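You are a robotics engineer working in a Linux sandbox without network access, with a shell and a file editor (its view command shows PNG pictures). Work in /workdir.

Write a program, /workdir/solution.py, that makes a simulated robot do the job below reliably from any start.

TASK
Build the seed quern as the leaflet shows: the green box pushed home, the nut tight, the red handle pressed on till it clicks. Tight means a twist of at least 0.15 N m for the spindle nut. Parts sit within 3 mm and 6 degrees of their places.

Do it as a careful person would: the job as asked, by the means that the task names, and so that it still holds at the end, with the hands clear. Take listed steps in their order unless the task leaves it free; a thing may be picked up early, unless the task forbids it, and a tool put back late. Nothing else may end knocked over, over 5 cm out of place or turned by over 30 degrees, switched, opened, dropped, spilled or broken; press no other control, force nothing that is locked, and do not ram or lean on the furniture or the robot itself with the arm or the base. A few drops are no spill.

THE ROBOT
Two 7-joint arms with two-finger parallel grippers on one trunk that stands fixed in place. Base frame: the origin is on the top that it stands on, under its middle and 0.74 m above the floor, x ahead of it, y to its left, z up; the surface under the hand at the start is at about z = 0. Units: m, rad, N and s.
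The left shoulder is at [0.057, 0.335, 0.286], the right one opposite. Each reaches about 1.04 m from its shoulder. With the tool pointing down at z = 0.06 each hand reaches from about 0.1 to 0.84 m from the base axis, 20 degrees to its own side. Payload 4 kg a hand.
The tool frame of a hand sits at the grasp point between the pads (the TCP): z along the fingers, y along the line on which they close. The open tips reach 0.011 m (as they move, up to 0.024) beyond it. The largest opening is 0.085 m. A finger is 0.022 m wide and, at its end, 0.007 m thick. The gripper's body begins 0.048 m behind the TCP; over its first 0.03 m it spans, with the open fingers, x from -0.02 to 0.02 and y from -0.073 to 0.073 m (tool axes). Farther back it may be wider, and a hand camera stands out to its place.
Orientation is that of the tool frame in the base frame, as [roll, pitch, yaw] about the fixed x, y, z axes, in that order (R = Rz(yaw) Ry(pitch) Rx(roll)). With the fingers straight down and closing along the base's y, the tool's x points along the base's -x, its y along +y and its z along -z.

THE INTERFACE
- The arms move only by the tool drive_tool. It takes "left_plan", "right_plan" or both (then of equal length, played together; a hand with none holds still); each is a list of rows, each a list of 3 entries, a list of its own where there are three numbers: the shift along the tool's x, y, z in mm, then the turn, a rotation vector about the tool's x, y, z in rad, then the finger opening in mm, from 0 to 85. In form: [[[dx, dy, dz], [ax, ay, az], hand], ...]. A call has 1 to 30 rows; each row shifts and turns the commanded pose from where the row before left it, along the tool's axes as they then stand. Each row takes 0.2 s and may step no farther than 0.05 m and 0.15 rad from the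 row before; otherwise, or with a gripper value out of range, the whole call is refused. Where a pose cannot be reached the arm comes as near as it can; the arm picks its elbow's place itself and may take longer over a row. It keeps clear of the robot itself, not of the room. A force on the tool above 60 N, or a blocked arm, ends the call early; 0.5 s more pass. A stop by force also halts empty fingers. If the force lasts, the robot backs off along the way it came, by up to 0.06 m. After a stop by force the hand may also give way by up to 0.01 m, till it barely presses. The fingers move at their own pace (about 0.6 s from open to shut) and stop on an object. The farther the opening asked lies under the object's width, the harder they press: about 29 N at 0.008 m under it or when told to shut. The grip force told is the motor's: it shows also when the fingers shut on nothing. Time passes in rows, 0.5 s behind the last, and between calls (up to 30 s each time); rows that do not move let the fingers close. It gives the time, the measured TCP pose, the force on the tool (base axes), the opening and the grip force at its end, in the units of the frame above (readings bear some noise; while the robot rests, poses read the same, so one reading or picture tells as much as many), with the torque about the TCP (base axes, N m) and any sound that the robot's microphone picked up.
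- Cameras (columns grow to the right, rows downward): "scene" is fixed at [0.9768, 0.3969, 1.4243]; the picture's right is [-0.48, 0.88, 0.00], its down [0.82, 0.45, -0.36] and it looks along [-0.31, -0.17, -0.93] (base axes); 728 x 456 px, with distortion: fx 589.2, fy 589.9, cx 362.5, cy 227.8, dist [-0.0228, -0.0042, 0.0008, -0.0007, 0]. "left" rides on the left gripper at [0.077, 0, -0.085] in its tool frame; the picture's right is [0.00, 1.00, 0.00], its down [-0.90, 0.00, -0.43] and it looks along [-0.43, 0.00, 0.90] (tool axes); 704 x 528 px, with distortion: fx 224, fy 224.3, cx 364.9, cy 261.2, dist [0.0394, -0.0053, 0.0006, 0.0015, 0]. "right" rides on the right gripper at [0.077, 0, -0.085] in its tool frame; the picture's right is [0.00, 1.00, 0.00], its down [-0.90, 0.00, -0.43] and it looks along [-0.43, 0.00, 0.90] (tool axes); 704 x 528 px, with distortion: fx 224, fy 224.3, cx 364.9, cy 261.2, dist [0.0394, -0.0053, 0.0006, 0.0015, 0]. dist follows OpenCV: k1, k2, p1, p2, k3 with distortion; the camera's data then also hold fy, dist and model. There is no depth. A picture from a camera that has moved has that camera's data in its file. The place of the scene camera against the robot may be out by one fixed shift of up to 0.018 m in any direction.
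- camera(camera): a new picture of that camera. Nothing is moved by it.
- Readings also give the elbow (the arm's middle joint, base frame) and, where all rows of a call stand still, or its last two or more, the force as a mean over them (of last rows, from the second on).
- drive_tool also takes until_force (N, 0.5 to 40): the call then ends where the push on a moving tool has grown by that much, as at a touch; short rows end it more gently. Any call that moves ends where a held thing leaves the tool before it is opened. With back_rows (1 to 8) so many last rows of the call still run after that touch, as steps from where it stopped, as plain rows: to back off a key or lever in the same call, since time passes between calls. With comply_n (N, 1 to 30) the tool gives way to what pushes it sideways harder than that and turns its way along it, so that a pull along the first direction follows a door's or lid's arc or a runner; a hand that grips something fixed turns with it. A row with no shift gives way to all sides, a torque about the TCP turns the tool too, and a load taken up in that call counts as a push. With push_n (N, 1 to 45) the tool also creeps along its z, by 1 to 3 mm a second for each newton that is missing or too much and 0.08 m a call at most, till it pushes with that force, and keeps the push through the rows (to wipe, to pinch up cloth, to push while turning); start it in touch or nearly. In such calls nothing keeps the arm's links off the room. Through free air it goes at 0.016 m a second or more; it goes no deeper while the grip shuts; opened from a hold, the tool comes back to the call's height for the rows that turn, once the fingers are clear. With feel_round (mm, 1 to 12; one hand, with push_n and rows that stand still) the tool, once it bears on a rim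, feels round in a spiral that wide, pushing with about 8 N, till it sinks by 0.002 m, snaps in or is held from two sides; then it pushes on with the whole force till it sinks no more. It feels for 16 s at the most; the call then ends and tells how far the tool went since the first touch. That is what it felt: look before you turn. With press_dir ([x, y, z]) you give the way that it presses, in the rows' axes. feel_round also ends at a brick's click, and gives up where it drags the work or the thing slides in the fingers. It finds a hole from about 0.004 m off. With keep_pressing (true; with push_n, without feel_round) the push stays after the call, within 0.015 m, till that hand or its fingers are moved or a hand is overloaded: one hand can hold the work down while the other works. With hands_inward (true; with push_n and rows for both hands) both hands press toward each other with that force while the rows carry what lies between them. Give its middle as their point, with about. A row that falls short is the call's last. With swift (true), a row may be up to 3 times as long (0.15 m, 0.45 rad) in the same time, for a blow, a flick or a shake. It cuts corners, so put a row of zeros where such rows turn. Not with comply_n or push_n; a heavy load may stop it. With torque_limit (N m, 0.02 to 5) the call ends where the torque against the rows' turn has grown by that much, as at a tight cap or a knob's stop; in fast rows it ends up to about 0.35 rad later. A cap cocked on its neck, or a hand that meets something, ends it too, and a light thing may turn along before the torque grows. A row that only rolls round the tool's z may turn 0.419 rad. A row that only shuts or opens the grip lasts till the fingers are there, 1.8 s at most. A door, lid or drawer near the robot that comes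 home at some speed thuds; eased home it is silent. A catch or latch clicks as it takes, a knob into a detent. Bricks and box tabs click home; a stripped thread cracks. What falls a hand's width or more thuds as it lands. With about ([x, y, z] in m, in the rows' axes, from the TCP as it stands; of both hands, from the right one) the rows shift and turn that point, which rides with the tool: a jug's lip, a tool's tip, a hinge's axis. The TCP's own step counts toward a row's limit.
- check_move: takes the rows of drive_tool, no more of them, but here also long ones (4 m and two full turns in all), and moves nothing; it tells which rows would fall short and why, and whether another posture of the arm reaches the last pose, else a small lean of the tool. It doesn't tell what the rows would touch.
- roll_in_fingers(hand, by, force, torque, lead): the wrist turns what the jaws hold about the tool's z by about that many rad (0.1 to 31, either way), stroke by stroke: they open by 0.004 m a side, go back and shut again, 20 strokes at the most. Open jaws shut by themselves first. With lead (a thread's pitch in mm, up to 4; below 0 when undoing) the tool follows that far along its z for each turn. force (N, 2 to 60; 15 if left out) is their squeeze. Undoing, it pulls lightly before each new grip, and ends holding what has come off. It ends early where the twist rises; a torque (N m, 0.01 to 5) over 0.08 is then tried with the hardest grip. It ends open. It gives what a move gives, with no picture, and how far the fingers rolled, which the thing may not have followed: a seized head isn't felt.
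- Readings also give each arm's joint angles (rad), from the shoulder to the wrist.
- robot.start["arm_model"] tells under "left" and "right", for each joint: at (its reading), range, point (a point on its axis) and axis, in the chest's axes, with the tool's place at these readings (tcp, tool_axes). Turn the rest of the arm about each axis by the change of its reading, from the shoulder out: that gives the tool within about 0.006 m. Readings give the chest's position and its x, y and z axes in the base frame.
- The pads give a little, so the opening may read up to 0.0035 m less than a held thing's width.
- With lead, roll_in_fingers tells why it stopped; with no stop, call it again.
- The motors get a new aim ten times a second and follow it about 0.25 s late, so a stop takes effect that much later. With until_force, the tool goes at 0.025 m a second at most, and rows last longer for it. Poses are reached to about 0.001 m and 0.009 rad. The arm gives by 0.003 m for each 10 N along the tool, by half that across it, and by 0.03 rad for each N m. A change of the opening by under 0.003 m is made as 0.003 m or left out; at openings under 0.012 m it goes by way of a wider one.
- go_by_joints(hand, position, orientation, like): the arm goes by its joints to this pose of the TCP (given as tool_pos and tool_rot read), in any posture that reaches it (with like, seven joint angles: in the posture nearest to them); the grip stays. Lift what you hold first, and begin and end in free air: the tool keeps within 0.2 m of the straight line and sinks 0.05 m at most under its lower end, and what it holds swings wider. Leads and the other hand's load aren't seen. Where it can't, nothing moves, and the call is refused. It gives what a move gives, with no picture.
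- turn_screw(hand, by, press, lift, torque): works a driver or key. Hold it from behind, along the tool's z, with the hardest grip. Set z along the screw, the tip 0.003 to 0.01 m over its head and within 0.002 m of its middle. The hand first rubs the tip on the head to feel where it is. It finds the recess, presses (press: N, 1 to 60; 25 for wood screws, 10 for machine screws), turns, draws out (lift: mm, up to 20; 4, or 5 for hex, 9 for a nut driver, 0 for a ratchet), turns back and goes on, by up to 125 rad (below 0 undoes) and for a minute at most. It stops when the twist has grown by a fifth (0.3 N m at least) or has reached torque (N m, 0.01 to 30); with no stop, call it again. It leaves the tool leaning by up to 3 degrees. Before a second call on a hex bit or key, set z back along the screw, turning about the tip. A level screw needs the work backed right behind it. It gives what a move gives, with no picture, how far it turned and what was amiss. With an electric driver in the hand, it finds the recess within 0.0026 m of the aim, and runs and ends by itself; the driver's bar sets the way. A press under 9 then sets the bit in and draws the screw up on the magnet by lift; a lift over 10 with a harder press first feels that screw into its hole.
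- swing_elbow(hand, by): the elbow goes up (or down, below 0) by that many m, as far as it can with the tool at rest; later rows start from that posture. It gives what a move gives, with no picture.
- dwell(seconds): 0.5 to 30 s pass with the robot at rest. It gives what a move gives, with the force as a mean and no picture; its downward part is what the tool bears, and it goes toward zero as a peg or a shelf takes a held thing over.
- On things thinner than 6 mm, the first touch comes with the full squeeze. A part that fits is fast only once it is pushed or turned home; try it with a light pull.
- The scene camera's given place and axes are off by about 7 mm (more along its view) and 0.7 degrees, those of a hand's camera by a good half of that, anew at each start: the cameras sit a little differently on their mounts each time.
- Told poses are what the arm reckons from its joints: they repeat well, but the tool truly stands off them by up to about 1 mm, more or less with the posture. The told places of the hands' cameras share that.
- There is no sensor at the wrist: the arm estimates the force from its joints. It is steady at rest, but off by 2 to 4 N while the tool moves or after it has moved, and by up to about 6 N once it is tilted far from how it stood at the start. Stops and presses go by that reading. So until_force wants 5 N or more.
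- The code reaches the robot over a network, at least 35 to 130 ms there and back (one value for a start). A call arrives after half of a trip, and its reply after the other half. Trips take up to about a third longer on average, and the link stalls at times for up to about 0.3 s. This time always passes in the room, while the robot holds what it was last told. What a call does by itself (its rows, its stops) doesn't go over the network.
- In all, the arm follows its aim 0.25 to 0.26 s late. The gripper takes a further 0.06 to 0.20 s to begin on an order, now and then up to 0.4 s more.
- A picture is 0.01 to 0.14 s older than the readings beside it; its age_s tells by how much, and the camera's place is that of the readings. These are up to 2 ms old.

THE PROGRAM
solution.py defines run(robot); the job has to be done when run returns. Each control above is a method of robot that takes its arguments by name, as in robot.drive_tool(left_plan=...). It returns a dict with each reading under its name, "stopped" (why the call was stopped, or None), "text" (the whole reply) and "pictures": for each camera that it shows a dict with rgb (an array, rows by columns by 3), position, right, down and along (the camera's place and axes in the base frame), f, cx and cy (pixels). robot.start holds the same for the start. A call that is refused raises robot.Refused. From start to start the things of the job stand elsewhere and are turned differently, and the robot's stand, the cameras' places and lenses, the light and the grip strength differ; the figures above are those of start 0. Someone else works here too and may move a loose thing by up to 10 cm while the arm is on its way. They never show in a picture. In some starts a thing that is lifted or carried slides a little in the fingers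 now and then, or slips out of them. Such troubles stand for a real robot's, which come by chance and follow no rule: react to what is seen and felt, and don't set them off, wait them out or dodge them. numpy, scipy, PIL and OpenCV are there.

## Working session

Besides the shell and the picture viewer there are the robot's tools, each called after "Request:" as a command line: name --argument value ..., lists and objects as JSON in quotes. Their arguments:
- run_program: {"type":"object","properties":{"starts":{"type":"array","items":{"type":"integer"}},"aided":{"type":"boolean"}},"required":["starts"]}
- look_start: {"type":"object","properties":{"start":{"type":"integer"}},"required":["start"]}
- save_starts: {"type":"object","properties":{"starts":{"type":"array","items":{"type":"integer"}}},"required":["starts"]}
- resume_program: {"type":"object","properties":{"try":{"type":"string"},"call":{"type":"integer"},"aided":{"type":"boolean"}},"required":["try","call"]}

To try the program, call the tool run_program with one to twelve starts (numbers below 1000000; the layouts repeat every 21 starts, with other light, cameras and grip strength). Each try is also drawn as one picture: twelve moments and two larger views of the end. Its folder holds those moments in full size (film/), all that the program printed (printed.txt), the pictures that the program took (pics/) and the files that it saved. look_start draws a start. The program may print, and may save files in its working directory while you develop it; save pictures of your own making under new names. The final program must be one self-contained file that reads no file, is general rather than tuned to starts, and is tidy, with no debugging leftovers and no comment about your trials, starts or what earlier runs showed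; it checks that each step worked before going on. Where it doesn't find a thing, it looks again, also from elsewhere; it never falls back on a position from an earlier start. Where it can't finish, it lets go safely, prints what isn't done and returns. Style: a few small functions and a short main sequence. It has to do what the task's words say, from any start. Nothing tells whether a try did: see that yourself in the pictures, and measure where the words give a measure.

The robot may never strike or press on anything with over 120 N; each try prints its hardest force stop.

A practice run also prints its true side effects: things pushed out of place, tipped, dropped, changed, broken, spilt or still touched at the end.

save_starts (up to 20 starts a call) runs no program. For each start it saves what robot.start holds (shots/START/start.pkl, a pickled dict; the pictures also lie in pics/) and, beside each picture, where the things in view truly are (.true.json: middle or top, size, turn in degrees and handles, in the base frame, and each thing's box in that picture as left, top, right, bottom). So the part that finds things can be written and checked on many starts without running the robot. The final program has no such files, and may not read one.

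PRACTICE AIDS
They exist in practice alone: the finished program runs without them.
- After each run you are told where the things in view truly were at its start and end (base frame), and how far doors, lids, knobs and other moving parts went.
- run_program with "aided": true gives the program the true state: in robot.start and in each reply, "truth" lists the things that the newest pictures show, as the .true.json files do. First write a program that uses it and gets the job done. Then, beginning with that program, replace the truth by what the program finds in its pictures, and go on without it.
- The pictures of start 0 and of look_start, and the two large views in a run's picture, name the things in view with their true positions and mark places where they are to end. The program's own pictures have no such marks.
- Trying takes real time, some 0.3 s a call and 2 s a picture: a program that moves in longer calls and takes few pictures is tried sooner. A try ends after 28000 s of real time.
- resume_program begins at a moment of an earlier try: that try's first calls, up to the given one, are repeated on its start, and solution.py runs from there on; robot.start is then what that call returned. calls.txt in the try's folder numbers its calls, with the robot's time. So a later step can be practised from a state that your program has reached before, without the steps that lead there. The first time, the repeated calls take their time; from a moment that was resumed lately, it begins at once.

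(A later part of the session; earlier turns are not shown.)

```bash
cd /workdir && cat src/50_arm.py src/60_bench.py
```

```text
# ---------------------------------------------------------------- arms

class Arm:
    def __init__(self, robot, side):
        self.robot, self.side = robot, side
        self.sign = 1 if side == "left" else -1
        self.shoulder = np.array([58.0, 335 * self.sign, 286])
        self.rest = tool_at((450, 380 * self.sign, 290), 180)
        self.opening, self.sounds = 85.0, ""
        self.held, self.width, self.grip, self.grip_seen = None, None, None, False
        self.read(robot.start)
        self.aim = self.tool.copy()
        self.mount = inv(self.tool) @ camera_pose(robot.start["pictures"][side])

    def read(self, reply):
        self.tool = pose(np.array(reply[self.side + "_tool_pos"]) * 1000)
        self.tool[:3, :3] = Rotation.from_euler("xyz", reply[self.side + "_tool_rot"]).as_matrix()
        about = self.easy_yaw(self.tool[:3, 3]) - self.sign * np.degrees(reply[self.side + "_joint angles"][6])
        self.yaw = about + wrap(split_tool(self.tool)[1] - about)
        self.gap = reply[self.side + "_finger_gap"] * 1000
        self.reply = reply
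        self.sounds += str(reply.get("heard", ""))
        if self.held:
            self.held.T = self.tool @ self.grip
            if self.gap < max(self.width - 4.5, 1) or "left the tool" in str(reply["stopped"]):
                raise Trouble(f"the {self.forget('lost').name} slipped out of the fingers")

    def forget(self, state):
        """Notes that the hand holds its part no longer; gives the part."""
        part, self.held = self.held, None
        if part:
            part.state = state
        return part

    def do(self, control, **given):
        """Calls a control that leaves the tool at a pose of its own choosing."""
        try:
            self.read(control(**given))
        finally:
            self.aim = self.tool.copy()

    def reset(self):
        """Goes to the rest pose in the usual posture."""
        angles = Rotation.from_matrix(self.rest[:3, :3]).as_euler("xyz")
        with contextlib.suppress(self.robot.Refused):
            self.do(self.robot.go_by_joints, hand=self.side, position=(self.rest[:3, 3] / 1000).tolist(),
                    orientation=angles.tolist(), like=[0, 0.35, 0, 1.5, 0, 1.3, 0])

    def easy_yaw(self, p):
        """The yaw at which the wrist is in the middle of its range."""
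        return 180 * self.sign + 1.1 * bearing(p - self.shoulder)

    def reaches(self, T):
        """Whether the wrist can be where this tool pose needs it, and bend as far, with the elbow up."""
        wrist = carry(T, (0, 0, -310)) - self.shoulder
        span = norm(wrist)
        if not 260 < span < 724:
            return False
        along = (span ** 2 + 421 ** 2 - 314 ** 2) / (2 * span)
        elbow = along * unit(wrist) + np.sqrt(421 ** 2 - along ** 2) * unit(UP - wrist[2] * wrist / span ** 2)
        return angle_between(wrist - elbow, T[:3, 2]) < 113

    def ease(self, T):
        """The pose, leant toward the shoulder as far as the reach calls for."""
        p = T[:3, 3]
        way = unit(np.cross(UP, self.shoulder - p))
        leant = (turned_about(p, lean * way) @ T for lean in range(0, 41, 4))
        return next((T for T in leant if self.reaches(T)), T)

    def strain(self, T):
        """How awkward the pose is."""
        p, yaw, lean = split_tool(T)
        twist = abs(wrap(yaw - self.easy_yaw(p)))
        return norm(lean) / 5 + twist / 60 + max(twist - 120, 0) / 12 + norm(p - self.shoulder) / 300

    def bodies(self, T):
        """The hand and what it holds, with the tool at T."""
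        return [Body(gripper(round(max(self.gap, self.opening))), T)] + ([self.held.at(T @ self.grip)] if self.held else [])

    def path(self, start, goal, step):
        """Evenly spaced poses up to the goal, turning the way the wrist can."""
        (p0, yaw0, lean0), (p1, yaw1, lean1) = split_tool(start), split_tool(goal)
        yaw0 = self.yaw + wrap(yaw0 - self.yaw)
        yaw1, easy = yaw0 + wrap(yaw1 - yaw0), self.easy_yaw(p1)
        if abs(yaw1 - easy) > 185 and abs(yaw1 - yaw0) > 10:
            yaw1 = easy + wrap(yaw1 - easy)
        n = int(max(norm(p1 - p0) / step, (abs(yaw1 - yaw0) + norm(lean1 - lean0)) / 8)) + 1
        return [tool_at(p0 + t * (p1 - p0), yaw0 + t * (yaw1 - yaw0), lean0 + t * (lean1 - lean0))
                for t in np.arange(1, n + 1) / n]

    def follow(self, poses, **options):
        """Drives through the poses; tells whether the arm got to the last one."""
        for first in range(0, len(poses), 30):
            rows = []
            for T in poses[first:first + 30]:
                step, self.aim = inv(self.aim) @ T, T
                rows.append([step[:3, 3].tolist(), np.radians(turn_of(step)).tolist(), float(self.opening)])
            try:
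                self.read(self.robot.drive_tool(**{self.side + "_plan": rows}, **options))
            finally:
                miss = inv(self.aim) @ self.tool
                short = self.reply["stopped"] or norm(miss[:3, 3]) > 5 or norm(turn_of(miss)) > 2.5
                self.aim = self.tool.copy() if short else self.aim @ pose(0.4 * miss[:3, 3], 0.4 * turn_of(miss))
            if short:
                log("short", self.side, str(self.reply["stopped"])[:70], miss[:3, 3].round(1), turn_of(miss).round(1), self.reply[self.side + "_joint angles"])  # DEV
                return False
        return True

    def move(self, goal, step=40, **options):
        return self.follow(self.path(self.aim, goal, step) + [goal], **options)

    def feel(self, goal, force=8, step=3):
        """Moves slowly; tells whether it got there without meeting that force."""
        return self.move(goal, step, until_force=force)

    def press(self, force):
        """Pushes along the fingers with that force for a moment."""
        self.do(self.robot.drive_tool, **{self.side + "_plan": [[[0, 0, 0], [0, 0, 0], self.opening]] * 10}, push_n=force)

    def roll(self, angle, torque):
        """Screws on what is between the fingers; tells whether it took that torque."""
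        self.forget("loose")
        self.do(self.robot.roll_in_fingers, hand=self.side, by=np.radians(angle), lead=THREAD_PITCH, torque=torque, force=20)
        self.opening = self.gap
        return "torque asked for" in str(self.reply["stopped"])

    def fingers(self, opening):
        self.opening = float(np.clip(opening, 0, 85))
        self.follow([self.aim])

    def hold(self, part, width):
        """Shuts the fingers on the part, which they centre between them."""
        self.fingers(width - 10)
        if not -4.5 < self.gap - width < 3:
            self.fingers(width + 12)
            raise Trouble(f"the fingers missed the {part.name}")
        self.held, self.grip, self.width, part.state = part, inv(self.tool) @ part.T, width, "held"

    def release(self, room=12):
        self.forget("loose")
        self.fingers(self.width + room)

    def look(self):
        view = View(self.robot.camera(camera=self.side)["pictures"][self.side], self)
        note_view(view)  # DEV
        return view


# ---------------------------------------------------------------- the workplace

SAFE_HEIGHT = 100
OVERVIEW = [(470, 100, 270), (560, 200, 180), (520, 300, 90), (450, 330, 0)]
OFFSETS = [(0, 0, 0), (70, 50, -60), (-10, -60, -30)]
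ORDER = ["base"] + ["pillar"] * 4 + ["deck", "box", "bed stone", "runner", "nut", "hopper", "handle"]
SURE = {"pillar": 0.4, "handle": 0.35, "nut": 0.6}


class Bench:
    """The arms and all that is known about the things around them."""

    def __init__(self, robot):
        self.arms = [Arm(robot, "left"), Arm(robot, "right")]
        self.board, self.ground, self.fixed = None, [TABLE], []
        self.parts = [Part(name) for name in ORDER]
        self.base = self.parts[0]

    def those(self, *states):
        return [part for part in self.parts if part.state in states]

    def to_do(self):
        return [part.name for part in self.those("lost", "loose", "held")]

    def things(self, *but):
        """What stands about."""
        return [thing for thing in self.fixed + self.those("built", "loose") if thing not in but]

    def named(self, name):
        part = next(part for part in self.parts if part.name == name)
        if part.state == "lost":
            raise Trouble(f"the {name} is not to be found")
        return part

    def other(self, arm):
        return self.arms[arm is self.arms[0]]

    def arm_for(self, point):
        return min(self.arms, key=lambda arm: norm(arm.shoulder - point))

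    def travel(self, arm, goal, alone=True, exact=True):
        """Goes up, over and down to the goal; unless told otherwise the other arm gets out of the way first."""
        other = self.other(arm)
        if alone and norm(other.tool[:3, 3] - other.rest[:3, 3]) > 20:
            self.travel(other, other.rest, alone=False)
        across = self.low_road(arm, goal) if arm.held else self.high_road(arm, goal)
        route = arm.path(arm.aim, across[0], 25) + across[1:] + arm.path(across[-1], goal, 25) + [goal]
        if not arm.follow(smooth(arm, route)) and (exact or arm.reply["stopped"]):
            raise Trouble(f"the {arm.side} arm did not get where it was sent")

    def clear(self, arm, T, floor, gap=18):
        """Whether the hand and its load, at that pose, are above the floor height and away from all things."""
        bodies = arm.bodies(T)
        return min(body.wire[:, 2].min() for body in bodies) > floor and clearance(bodies, self.things()) > gap

    def high_road(self, arm, goal):
        """The way for an empty hand, which passes above anything that may stand about."""
        for height in range(120, 381, 20):
            up, over = (arm.ease(shift(z=max(height - T[2, 3], 0)) @ T) for T in (arm.aim, goal))
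            across = [up] + [arm.ease(T) for T in arm.path(up, over, 40)]
            if all(self.clear(arm, T, SAFE_HEIGHT - 10) for T in across):
                break
        return across

    def low_road(self, arm, goal):
        """The way for a load, which rises only where things are in its way, so that it never has far to fall."""
        low = min(arm.aim[2, 3], goal[2, 3])
        start, end = (shift(z=low - T[2, 3]) @ T for T in (arm.aim, goal))
        level = [start] + arm.path(start, end, 20)
        rises = np.array([next((up for up in range(0, 300, 8) if self.clear(arm, arm.ease(shift(z=up) @ T), BOARD_TOP + 16)), 300)
                          for T in level], float)
        rises[[0, -1]] = np.maximum(rises[[0, -1]], (arm.aim[2, 3] - low, goal[2, 3] - low))
        rises = maximum_filter(rises, 3)
        rises = np.minimum(np.maximum.accumulate(rises), np.maximum.accumulate(rises[::-1])[::-1])
        return [arm.ease(shift(z=up) @ T) for up, T in zip(rises, level)]

    def look_from(self, arm, T):
        """A view from that tool pose, or from as far above it as keeps the hand clear and within reach."""
        if not arm.held:
            arm.opening = 85
        poses = [arm.ease(shift(z=up) @ T) for up in range(0, 300, 10)]
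        clear = (T for T in sorted(poses, key=lambda T: not arm.reaches(T)) if self.clear(arm, T, 0, 15))
        self.travel(arm, next(clear, poses[-1]), exact=False)
        return sight_held(arm) if arm.held else arm.look()

    def runway(self):
        return Body(RUNWAY, self.base.T)


def smooth(arm, route):
    """The route without needless stops and with no step longer than a row may be."""
    poses = [arm.aim]
    for T in route[:-1]:
        step = inv(poses[-1]) @ T
        count = int(np.ceil(max(norm(step[:3, 3]) / 48, norm(turn_of(step)) / 8.4) - 0.001))
        poses += [poses[-1] @ pose(step[:3, 3] * k / count, turn_of(step) * k / count) for k in range(1, count + 1)]
    return poses[1:] + [route[-1]] * 2


def overview(bench, offset):
    """Pictures of the whole workplace from both hands."""
    return [bench.look_from(arm, pose(offset) @ tool_at((x, y * arm.sign, 290), yaw * arm.sign))
            for arm in bench.arms for x, y, yaw in OVERVIEW]


def look_round(bench, point, offset):
    """Pictures of the surroundings of a point from three sides."""
    arm = bench.arm_for(point)
    above = np.add((*point[:2], 210), offset)
    return [bench.look_from(arm, tool_at(above, arm.easy_yaw(above) + turn) @ shift(x=25)) for turn in (-110, 0, 110)]


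def calibrate(bench, arm, base, far_view):
    """Corrects the place of the arm's camera by pictures of the base from three sides."""
    views = [far_view]
    for turn, height in ((90, 165), (0, 130), (-90, 130)):
        yaw = arm.easy_yaw(base.middle) + turn * arm.sign
        views.append(bench.look_from(arm, tool_at((*base.middle[:2], height), yaw) @ shift(x=-35)))
    mount = arm.mount
    fitted = refine(base, views, [], (9, 9, 0, 0, 0, 5), (28, 22, 16, 12, 9, 6, 4, 3, 2, 1.5, 1.5), tune=arm)
    log("calibrated", arm.side, fitted, [round(support([fitted], [v], []), 2) for v in views], (inv(mount) @ arm.mount)[:3, 3].round(1))  # DEV
    if min(support([fitted], [view], []) for view in views[1:]) < 0.55:
        arm.mount = mount
        raise Trouble("the base is not where it seemed to be")
    base.T = fitted.T
    return views[1:]


def only(name, views, votes, known):
    merit, body = next(iter(spot(name, views, votes, known)), (0, None))
    if merit < 0.35:
        raise Trouble(f"the {name} is not to be seen")
    return right_way_round(body, nearest_views(views, body.middle, 6), [])


def laid_flat(body, height, views):
    """Fits a thing that is known to lie level at that height."""
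    level = body.at(pose((*body.T[:2, 3], height), (0, 0, bearing(body.T[:, 0]))))
    return refine(level, views, [], (9, 9, 0, 0, 0, 3), (12, 8, 5, 3, 2, 1.5))


def survey(bench, offset):
    """Finds the board, the leaflet and the base, calibrates the cameras, and finds the loose parts."""
    views = overview(bench, offset)
    votes = paint_votes(views)
    board = only("board", views, votes, [])
    bench.fixed = [only("leaflet", views, votes, [board])]
    base = laid_flat(only("base", views, votes, [board]), BOARD_TOP, views)
    for arm in bench.arms[::-1]:
        views += calibrate(bench, arm, base, next(view for view in views if view.arm is arm))
    bench.board, bench.base.T, bench.base.state = laid_flat(board, 0, views), base.T, "built"
    bench.ground = [TABLE, Body(Shape(board.shape.pieces[0]), bench.board.T)]
    bench.fixed = [settle(bench.fixed[0], views, []), Body(Shape(*board.shape.pieces[1:]), bench.board.T, "rack"),
                   Body(FENCE, bench.board.T, "fence")]
    log("board", bench.board, *bench.fixed)  # DEV
    locate(bench, views)


def take_stock(bench, offset):
    """Finds the quern and the loose parts again after a mishap."""
    views = overview(bench, offset)
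    find_quern(bench, views)
    locate(bench, views)
    if [part for part in bench.those("loose") if gone(bench, part, views)]:
        locate(bench, views)


def find_quern(bench, views):
    """Finds what is built so far, also if it has been moved far."""
    built, near = bench.those("built"), nearest_views(views, bench.base.middle, 5)
    motions = [np.eye(4)]
    if support(built, near, bench.things(*built)) < 0.3:
        seen = guesses("base", paint_votes(views), no_room_for("base", [bench.board], 1))
        motions += [T @ inv(bench.base.T) for T in seen if T[:3, 0] @ bench.base.T[:3, 0] > 0][:10]
    fits = []
    for motion in motions:
        moved = [part.at(motion @ part.T) for part in built]
        motion = align(moved, near, [], (9, 9, 0, 0, 0, 5), (12, 8, 5, 3, 2, 1.5)) @ motion
        fits.append((support([part.at(motion @ part.T) for part in built], near, []), motion))
    merit, motion = max(fits, key=lambda fit: fit[0])
    log("found quern", round(merit, 2), (carry(motion, bench.base.middle) - bench.base.middle).round(1), turn_of(motion)[2].round(1), len(fits))  # DEV
    for part in built if merit > 0.3 else ():
        part.T = motion @ part.T


def locate(bench, views=None):
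    """Looks for the lost parts, again and from elsewhere as long as one is missing."""
    for offset in OFFSETS:
        lost = sorted(bench.those("lost"), key=lambda part: -part.shape.radius)
        if not lost:
            return
        views = list(views or overview(bench, offset))
        for part in [part for part in lost if part.T is not None][:2]:
            views += look_round(bench, part.middle, offset)
        note_search(bench, views)  # DEV
        votes = paint_votes(views)
        for name in dict.fromkeys(part.name for part in lost):
            seek(bench, [part for part in lost if part.name == name], views, votes)
        views = None


def seek(bench, wanted, views, votes):
    """Picks out lost parts of one kind; those seen before may have fallen straight down, or onto other things."""
    name, doubted = wanted[0].name, []
    hints = [shift(z=-fall) @ part.T for part in wanted if part.T is not None for fall in np.arange(0, part.T[2, 3] + 4, 4)]
    for merit, body in spot(name, views, votes, [bench.board] + bench.things(), 17 if hints else 1, hints):
        if not wanted or merit < 0.12 or len(doubted) > 3:
            break
        if overlaps(body, bench.things()) or any(norm(body.middle - place) < 5 for place in doubted):
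            continue
        body = right_way_round(body, nearest_views(views, body.middle, 6), bench.things())
        log("spotted", round(merit, 2), body)  # DEV
        sure = merit > SURE.get(name, 0.45) and not hints
        if sure or examine(bench, bench.arm_for(body.middle), body) and not overlaps(body, bench.things()):
            part = wanted.pop(0)
            part.T, part.state = body.T, "loose"
        else:
            doubted.append(body.middle)


def overlaps(body, things):
    """Whether a good share of the body lies within the things."""
    skin = carry(body.T, body.shape.skin[::5])
    return any((thing.distance(skin, 0) < -0.6).mean() > 0.15 for thing in things)


def examine(bench, arm, part):
    """Measures a loose part from two sides; gives the views, or nothing if it is not there."""
    middle, others = part.middle, bench.things(part)
    height = max(part.wire[:, 2].max() + 45, 60 + part.shape.radius, SAFE_HEIGHT + 20)
    easy = arm.easy_yaw(middle)
    yaws = sorted((easy - 50, easy + 50), key=lambda yaw: abs(yaw - arm.yaw))
    views = [bench.look_from(arm, tool_at((*middle[:2], height), yaw)) for yaw in yaws]
    seen = settle(nudge(part, views)[1], views, others)
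    merits = [support([seen], [view], others) for view in views]
    log("examined", np.round(merits, 2), seen, "moved", (seen.middle - part.middle).round(1))  # DEV
    show(views, [seen], others)  # DEV
    if np.mean(merits) < 0.6 * SURE.get(part.name, 0.6) + 0.03 or min(merits) < 0.12:
        return []
    if part.name == "handle" and lying(seen):
        views += [bench.look_from(arm, end_on(arm, T)) for T in (seen.T, seen.T @ END_FOR_END)]
        seen = settle(seen, views, others, (3, 2, 1.5))
        show(views[-2:], [seen], others)  # DEV
    part.T = right_way_round(seen, views, others).T
    return views


def end_on(arm, T):
    """A tool pose from which the camera sees the lower end of a handle that lies at T."""
    ahead = unit(T[:3, 2] * (1, 1, 0))
    camera = T[:3, 3] - 115 * ahead + 85 * UP
    easy = arm.easy_yaw(camera)
    return tool_at(camera, easy + np.clip(wrap(bearing(ahead) - easy), -115, 115)) @ shift(x=-77)


def gone(bench, part, views):
    """Whether the views show that a loose part is lost; if it is still there, its pose is renewed."""
    views, others = nearest_views(views, part.middle, 4), bench.things(part)
    if len(marks([part], views, others)) > 0.4 * len(part.shape.wire):
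        seen = settle(nudge(part, views)[1], views, others)
        merit = support([seen], views, others)
        if merit < 0.35 or norm(seen.middle - part.middle) > 3: log("neighbour", part, round(merit, 2), (seen.middle - part.middle).round(1))  # DEV
        if merit > 0.4:
            part.T = seen.T
        if merit < 0.17:
            part.state = "lost"
    return part.state == "lost"


def sight_quern(bench, views):
    """Brings the place of what is built so far up to date; gives by how much it was off."""
    built = bench.those("built")
    others = bench.things(*built)
    if len(marks(built, views, others)) < 40:
        return np.eye(4)
    motion = align(built, views, others, (5, 5, 1, 0, 0, 2), (6, 4, 3, 2, 1.5, 1.5))
    moved = [part.at(motion @ part.T) for part in built]
    merit = support(moved, views, others)
    log("quern", round(merit, 2), (moved[0].middle - built[0].middle).round(1), turn_of(motion)[2].round(2))  # DEV
    show(views[-1:], moved, others)  # DEV
    if merit < 0.3:
        raise Trouble("the quern is not where it was")
    for part, now in zip(built, moved):
        part.T = now.T
    return motion


def inspect(bench, name):
    """Looks from three sides whether the built parts of that name are still at their places."""
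    views = look_round(bench, bench.base.middle, OFFSETS[0])
    sight_quern(bench, views)
    for part in [part for part in bench.those("built") if part.name == name]:
        before = part.at(part.T)
        if not gone(bench, part, views):
            log("inspected", name, round(support([part], views, bench.things(part)), 2), (part.middle - before.middle).round(1))  # DEV
            part.T, part.state = (part.T, "loose") if norm(part.middle - before.middle) > 3 else (before.T, "built")
    if name in bench.to_do():
        raise Trouble(f"a {name} has been knocked out of its place")


def sight_held(arm):
    """Measures how the part sits in the fingers, in which it may have slid; gives the view, with the part ruled out."""
    view, part, axes = arm.look(), arm.held, arm.tool[:3, :3]
    seen = refine(part, [view], [], (0.12, 0.5, 0.12, 0.2, 0.12, 0.5), (3, 2, 1.5, 1.5), axes)
    roll = 2 if part.name == "hopper" else 0.2  # held by its rim, the hopper can also tip toward a finger
    tips = [(0, tip, 0) for tip in (-16, -7, 7, 16)] + [(tip * roll, 0, 0) for tip in (-4, 4)]
    slides = [shift(z=down) for down in (0, 4, 8, 13)] + [turned_about((0, 0, 12), tip) for tip in tips]
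    slid = [refine(part.at(arm.tool @ slide @ arm.grip), [view], [], (1, 0.5, 2, roll, 2, 2), (6, 4, 3, 2, 1.5, 1.5), axes)
            for slide in slides]
    merits = [support([fit], [view], []) for fit in slid]
    log("held", part.name, round(support([seen], [view], []), 2), np.round(merits, 2), axes.T @ (seen.middle - part.middle), "free", axes.T @ (slid[int(np.argmax(merits))].middle - part.middle), turn_of(inv(arm.tool) @ slid[int(np.argmax(merits))].T @ inv(arm.grip)).round(1), "gap", round(arm.gap, 1))  # DEV
    if max(merits) > support([seen], [view], []) + 0.1:
        log("SLID")  # DEV
        seen = slid[int(np.argmax(merits))]
    show([view], [seen], [])  # DEV
    part.T, arm.grip, arm.grip_seen = seen.T, inv(arm.tool) @ seen.T, max(merits) > 0.22
    view.hide(part.shape.pieces, part.T)
    return view
```

```bash
cd /workdir && cat src/70_grasp.py
```

```text
# ---------------------------------------------------------------- taking and setting down

PRICE_OF_REGRIP = 14


def alike(T, other):
    """Whether two grasps put the fingers at about the same spots."""
    return norm((T - other)[:2, 3]) < 8 and abs(T[:3, 1] @ other[:3, 1]) > 0.93


def grasps(arm, part):
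    """Tool poses at which the fingers would shut on the part, as (cost, pose, width)."""
    R = part.T[:3, :3]
    level = unit(np.cross(R[:, 2], UP)) if abs(R[2, 2]) < 0.999 else R[:, 0]
    for rank, (point, width, depth, axis) in enumerate(GRIPS["lying " * lying(part) + part.name]):
        across = [pose(turn=a * R[:, 2])[:3, :3] @ level for a in range(0, 360, 12)]
        for closing in across if axis is None else (R[:, axis], -R[:, axis]):
            for lean in (0, -8, 8, -16, 16, -24, 24, -32, 32) if abs(closing[2]) < 0.2 else ():
                ahead = pose(turn=lean * closing)[:3, :3] @ unit(closing * closing[2] - UP)
                T = pose(carry(part.T, point))
                T[:3, :3] = np.c_[np.cross(closing, ahead), closing, ahead]
                cost = 1.5 * rank + arm.strain(T) + 3 * sum(alike(T, old) for old in part.tried)
                for short, aside in itertools.product((0, 2.5, 5), (0, -7, 7) if lying(part) else (0,)):
                    if depth - short >= 1.5:
                        yield cost + short + abs(aside), T @ shift(aside, 0, depth - short - fingertip(width)), width


def room_to_grasp(bench, part, T, width):
    """The opening with which the hand best gets to T, and the gap that it then keeps from other things."""
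    shut, best = [Body(gripper(min(width + 5, 85)), T)], (0, -1)
    for opening in (min(width + extra, 85) for extra in (24, 14, 8)):
        way = [Body(gripper(opening), T @ shift(z=-back)) for back in (0, 12, 25, 45, 70)]
        if clearance(shut + way[:1], bench.ground + [part], 3) > 1.6:
            best = max(best, (opening, clearance(way + shut, bench.things(part), 8)), key=lambda option: option[1])
        if best[1] > 5:
            break
    return best


def best_grasp(bench, arms, part, price):
    """The cheapest grasp as (arm, pose, width, opening), if there is one; price tells what follows from a grip."""
    least, best = np.inf, None
    for cost, T, width, arm in sorted(((*grasp, arm) for arm in arms for grasp in grasps(arm, part)), key=lambda grasp: grasp[0]):
        if cost > least - 1:
            break
        if arm.reaches(T) and arm.reaches(shift(z=40) @ T):
            cost += min(price(arm, inv(T) @ part.T, width), PRICE_OF_REGRIP)
            opening, gap = room_to_grasp(bench, part, T, width) if cost < least else (0, 0)
            if gap > 1.2 and cost + 12 / gap - 1.5 < least:
                least, best = cost + 12 / gap - 1.5, (arm, T, width, opening)
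    log("grasp", *((best[0].side, Body(None, best[1], "tool"), "width", best[2], "opening", best[3], "cost", round(least, 1)) if best else ("NONE", part)))  # DEV
    return best


def best_place(bench, arm, part, grip, width, places):
    """The easiest of the places for a part held with this grip, as (cost, its number)."""
    things, tools = bench.things(part), np.array(places) @ inv(grip)
    options = sorted((arm.strain(T), n) for n, T in enumerate(tools) if arm.reaches(T) and arm.reaches(shift(z=60) @ T))
    for cost, number in options[:20]:
        hands = [Body(gripper(min(width + extra, 85)), shift(z=up) @ tools[number]) for extra, up in ((0, 0), (12, 0), (12, 25))]
        if clearance(hands, things, 3) > 2 and clearance(hands, bench.ground, 3) > 0.5:
            return cost, number
    return np.inf, None


def approach(bench, arm, part):
    """Makes sure where a loose part and its neighbours are; gives the views, or nothing if one had to be sought."""
    views = examine(bench, arm, part)
    if not views:
        part.state = "lost"
        raise Trouble(f"the {part.name} is not where it was")
    near = [other for other in bench.those("loose") if other is not part and norm(other.middle - part.middle) < 230]
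    if [other for other in near if gone(bench, other, views)]:
        locate(bench)
        return []
    return views


def take(bench, part, grasp, views):
    """Checks the part from just above it, grasps it and lifts it."""
    arm, T, width, opening = grasp
    grip, others, arm.opening = inv(T) @ part.T, bench.things(part), opening
    part.tried.append(T)
    back = max(fingertip(opening) + 10 - carry(grip, part.shape.wire)[:, 2].min(), 20)
    bench.travel(arm, T @ shift(z=-back))
    view = arm.look()
    seen = refine(settle(part, views + [view], others, (3, 2, 1.5)), [view], others, (1, 1, 0, 0, 0, 0.5), (2, 1.5))
    log("take", arm.side, round(support([seen], [view], others), 2), (seen.middle - part.middle).round(1))  # DEV
    show([view], [seen], others)  # DEV
    if support([seen], [view], others) < 0.65 * support([part], views[:2], others):
        part.state = "lost"
        raise Trouble(f"the {part.name} has been moved")
    T, part.T = pose(seen.middle - part.middle) @ T, seen.T
    if not arm.feel(T, 8, 5):
        raise Trouble(f"the fingers met something on their way to the {part.name}")
    arm.hold(part, width)
    if part.name == "box":
        draw_out(bench, arm)
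    arm.move(shift(z=20) @ arm.tool, 10)
    sight_held(arm)
    if not arm.grip_seen:
        arm.feel(shift(z=-20) @ arm.aim)
        leave(arm)
        part.state = "lost"
        raise Trouble(f"the {part.name} did not sit in the fingers as planned")


def draw_out(bench, arm):
    """Draws the held box out from under the deck, if any of it is there."""
    x, y, z = carry(inv(bench.base.T), arm.held.wire).T
    under = (np.abs(x) < 95) & (np.abs(y) < 85) & (z > 20) & (z < 72)
    if under.any():
        arm.move(shift(z=2) @ pose(-(y[under].max() + 88) * bench.base.T[:3, 1]) @ arm.tool, 8)


def leave(arm, room=12, back=45):
    """Opens the fingers and draws them off the part."""
    arm.release(room)
    arm.move(arm.aim @ shift(z=-back), 15)


def lower(arm, place, rise, force=8):
    """Lowers the held part onto its place; gives how far above it the part has come to rest."""
    arm.move(shift(z=rise + 3) @ place @ inv(arm.grip), 5)
    log("above", (arm.held.T[:3, 3] - place[:3, 3]).round(1), "tilt", round(angle_between(arm.held.T[:3, 2], place[:3, 2]), 2))  # DEV
    arm.feel(shift(z=-1) @ place @ inv(arm.grip), force)
    log("lowered", (arm.held.T[:3, 3] - place[:3, 3]).round(1), arm.reply[arm.side + "_ft_force"])  # DEV
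    return arm.held.T[2, 3] - place[2, 3]


def spare_places(bench, part):
    """For the roomiest spots on the board, the poses in which the part could rest there, tilted as it is."""
    resting = pose((*-part.middle[:2], BOARD_TOP - part.wire[:, 2].min())) @ part.T
    spots = carry(bench.board.T, list(itertools.product(range(-360, 361, 20), range(-110, 111, 20), [BOARD_TOP + 8])))
    room = np.min([thing.distance(spots, 200) for thing in bench.things() + [bench.runway()]], axis=0)
    merit = np.minimum(room - part.shape.radius, 45) - 0.06 * norm(spots - (480, 0, 0), axis=1)
    for x, y, _ in spots[np.argsort(-merit)[:60]]:
        places = [shift(x, y) @ spin(angle) @ resting for angle in range(0, 360, 20)]
        yield [T for T in places if clearance([part.at(T)], bench.things()) > 12]


def set_level(part):
    """The pose in which the part comes to rest on the board."""
    axis = part.T[:3, 2]
    T = turned_about(part.middle, swing(axis, unit(axis * (1, 1, 0)) if lying(part) else UP)) @ part.T
    return shift(z=BOARD_TOP - part.at(T).wire[:, 2].min()) @ T


def put_aside(bench, arm):
    """Sets the held part down where it has room, level if the hand can do that."""
    part = arm.held
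    hanging = part.at(tool_at((0, 0, 0), 0) @ arm.grip)
    for resting in (hanging.at(set_level(hanging)), hanging):
        for places in itertools.islice(filter(None, spare_places(bench, resting)), 25):
            cost, number = best_place(bench, arm, part, arm.grip, arm.width, places)
            if cost < PRICE_OF_REGRIP:
                log("park", part.name, part.at(places[number]))  # DEV
                bench.look_from(arm, shift(z=30) @ places[number] @ inv(arm.grip))
                lower(arm, places[number], 6)
                leave(arm)
                part.T = set_level(part)
                return
    raise Trouble(f"there is no room to set the {part.name} down")


def meeting_pose(arm):
    return pose((480, 0, 230), (-45 * arm.sign, 0, 0)) @ spin(270 * arm.sign) @ FINGERS_DOWN


def price_of_passing(part, grip, width):
    """A lying part can be passed on if its top end, which points away from the camera, stands well out."""
    ends = carry(grip, [(0, 0, 0), (0, 0, 2 * part.shape.middle[2])])
    top = ends[:, 0].argmin() if part.name == "pillar" else 1
    return 0 if width < 30 and ends[top, 0] < {"pillar": -44, "handle": -34}[part.name] else np.inf


def pass_on(bench, giver):
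    """Hands a lying pillar or handle to the other hand, which takes it by its top end; gives that arm."""
    taker, part = bench.other(giver), giver.held
    if giver.grip[0, 2] > 0:
        giver.grip = giver.grip @ shift(z=2 * part.shape.middle[2]) @ pose(turn=(180, 0, 0))
    bench.travel(giver, meeting_pose(giver) @ pose(-carry(giver.grip, part.shape.middle)))
    sight_held(giver)
    (point, width, depth, _), axis = GRIPS[part.name][0], meeting_pose(taker)[:3, 2]

    def grasp():
        T = pose(carry(part.T, point), swing(axis, -part.T[:3, 2]))
        T[:3, :3] = T[:3, :3] @ meeting_pose(taker)[:3, :3]
        return T @ shift(z=depth - fingertip(width))

    taker.opening = width + 24
    bench.travel(taker, grasp() @ shift(z=-90), alone=False)
    views = []
    for back in (60, 25):
        taker.move(grasp() @ shift(z=-back), 15)
        views.append(taker.look())
        hand = giver.bodies(giver.tool)[:1]
        seen = refine(part, views, hand, (3, 3, 3, 1, 1, 1), (8, 6, 4, 3, 2, 1.5, 1.5))
        log("offered", round(support([seen], views, hand), 2), (seen.middle - part.middle).round(1), turn_of(seen.T @ inv(part.T)).round(1))  # DEV
        show(views[-1:], [seen], hand)  # DEV
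        part.T = seen.T
    if part.name == "handle" and bore_shows(part.at(part.T @ END_FOR_END), views, hand) > 0.2:
        giver.grip = giver.grip @ END_FOR_END
        raise Trouble("the handle is held the wrong way round")
    if not taker.feel(grasp(), 8, 5):
        raise Trouble(f"the hands could not pass the {part.name}")
    taker.hold(part, width)
    giver.held = None
    leave(giver, 20, 110)
    bench.travel(giver, giver.rest, alone=False)
    taker.read(giver.reply)
    return taker


def taker_of(bench, part, price):
    grasp = best_grasp(bench, bench.arms, part, price)
    return grasp[0] if grasp else bench.arm_for(part.middle)


def pick_up(bench, part, price, make_room=True):
    """Picks the part up, if need be with a grip that is only good for putting it aside; gives the arm."""
    for attempt in range(4):
        arm = taker_of(bench, part, price)
        views = approach(bench, arm, part)
        grasp = views and best_grasp(bench, [arm], part, price)
        if grasp:
            take(bench, part, grasp, views)
            return arm
        near = [other for other in bench.those("loose") if other is not part and clearance([part], [other]) < 30]
        if views and attempt and near and make_room:
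            move_aside(bench, min(near, key=lambda other: clearance([part], [other])), make_room=False)
    raise Trouble(f"the {part.name} cannot be grasped")


def move_aside(bench, part, make_room=True):
    put_aside(bench, pick_up(bench, part, lambda *grip: 0, make_room))


def askew(grip):
    return angle_between(grip[:3, 2], -UP) > 5


def price_of_bringing(bench, part, stations, arm, grip, width):
    if lying(part):
        return price_of_passing(part, grip, width)
    if part.name == "nut" and askew(grip):
        return np.inf
    return max(best_place(bench, arm, part, grip, width, places())[0] for places in stations)


def fetch(bench, part, *stations):
    """Gets the part into a hand that can bring it to one place of each station; gives that arm."""
    price = functools.partial(price_of_bringing, bench, part, stations)
    for _ in range(3):
        arm = pick_up(bench, part, price)
        if price(arm, arm.grip, arm.width) < PRICE_OF_REGRIP + 3:
            return pass_on(bench, arm) if lying(part) else arm
        put_aside(bench, arm)
    raise Trouble(f"no grip brings the {part.name} to its place")


def hover(bench, arm, places, rise):
    """Brings the held part to that height over one of its places, sighting it and the quern; gives the place."""
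    number = best_place(bench, arm, arm.held, arm.grip, arm.width, places())[1]
    if number is None:
        raise Trouble(f"the hand cannot bring the {arm.held.name} to its place")
    views = [bench.look_from(arm, shift(z=rise + 30) @ places()[number] @ inv(arm.grip) @ shift(x=-55))]
    sight_quern(bench, views)
    T = shift(z=rise + 8) @ places()[number] @ inv(arm.grip)
    arm.follow(arm.path(arm.aim, shift(z=max(arm.aim[2, 3] - T[2, 3], 0)) @ T, 20))
    arm.move(T, 15)
    views.append(sight_held(arm))
    sight_quern(bench, views)
    if arm.held.name == "handle":
        runner = bench.named("runner")
        runner.T = by_its_pin(runner, views, bench.things(runner)).T
    return places()[number]


def set_on(bench, part, places, rise, within=3):
    """Sets a part onto or into one of its places, which it leaves when lifted by rise; gives the arm and the place."""
    arm = fetch(bench, part, places)
    for _ in range(3):
        place = hover(bench, arm, places, rise)
        if lower(arm, place, rise) < within:
            leave(arm)
            return arm, place
        arm.move(shift(z=rise + 8) @ place @ inv(arm.grip), 8)
    put_aside(bench, arm)
    raise Trouble(f"the {part.name} does not go onto its place")


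def is_at(bench, part, places, within):
    """Whether a loose part is at one of the places already, as after a slip over it."""
    def near(limit):
        return any(norm(part.at(T).middle - part.middle) < limit for T in places())

    if part.state != "loose" or not near(within + 5):
        return False
    sight_quern(bench, approach(bench, bench.arm_for(part.middle), part) or overview(bench, OFFSETS[0]))
    return near(within)


def level_deck(bench, arm):
    """Lifts a deck that hangs askew on the pillars by its spindle and sets it on anew; gives a view of it lying level."""
    deck = bench.named("deck")
    pinch = tool_at(carry(deck.T, (0, 0, 67 + fingertip(8))), arm.yaw)
    for _ in range(4):
        view = arm.look()
        seen = refine(deck, [view], bench.things(deck), (4, 4, 6, 5, 5, 2), (14, 10, 7, 5, 3, 2, 1.5))
        if angle_between(seen.T[:3, 2], UP) < 1.6:
            return view
        log("TROUBLE deck askew", seen, round(support([seen], [view], bench.things(deck)), 2))  # DEV
        askew, arm.opening = seen.T @ inv(deck.T) @ pinch, 46
        bench.travel(arm, askew @ shift(z=-25))
        if not arm.feel(askew):
            break
        arm.fingers(0)
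        arm.move(shift(z=15) @ pinch, 2)
        arm.feel(shift(z=-1) @ pinch, 15, 2)
        arm.fingers(46)
        arm.move(shift(z=25) @ pinch, 8)
    raise Trouble("the deck does not lie level")


def confirm(bench, arm, part, place):
    """Looks whether the part that was let go sits at its place, and if so counts it as built."""
    others, part.T = bench.things(part), place
    view = arm.look() if part.name == "pillar" else level_deck(bench, arm)
    place = sight_quern(bench, [view]) @ place
    seen = refine(part.at(place), [view], others, (2, 2, 1, 0, 0, 2), (5, 3, 2, 1.5, 1.5))
    merit, off = support([seen], [view], others), seen.T[:3, 3] - place[:3, 3]
    log("confirm", part.name, round(merit, 2), off.round(1), turn_of(inv(place) @ seen.T).round(1))  # DEV
    show([view], [seen], others)  # DEV
    if merit < 0.25 or norm(off) > 2.8:
        part.state = "lost"
        raise Trouble(f"the {part.name} does not sit at its place")
    part.T, part.state = seen.T, "built"


def install(bench, part, places, rise):
    if is_at(bench, part, places, 2.5):
        part.state = "built"
    else:
        arm, place = set_on(bench, part, places, rise)
        confirm(bench, arm, part, place)
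```

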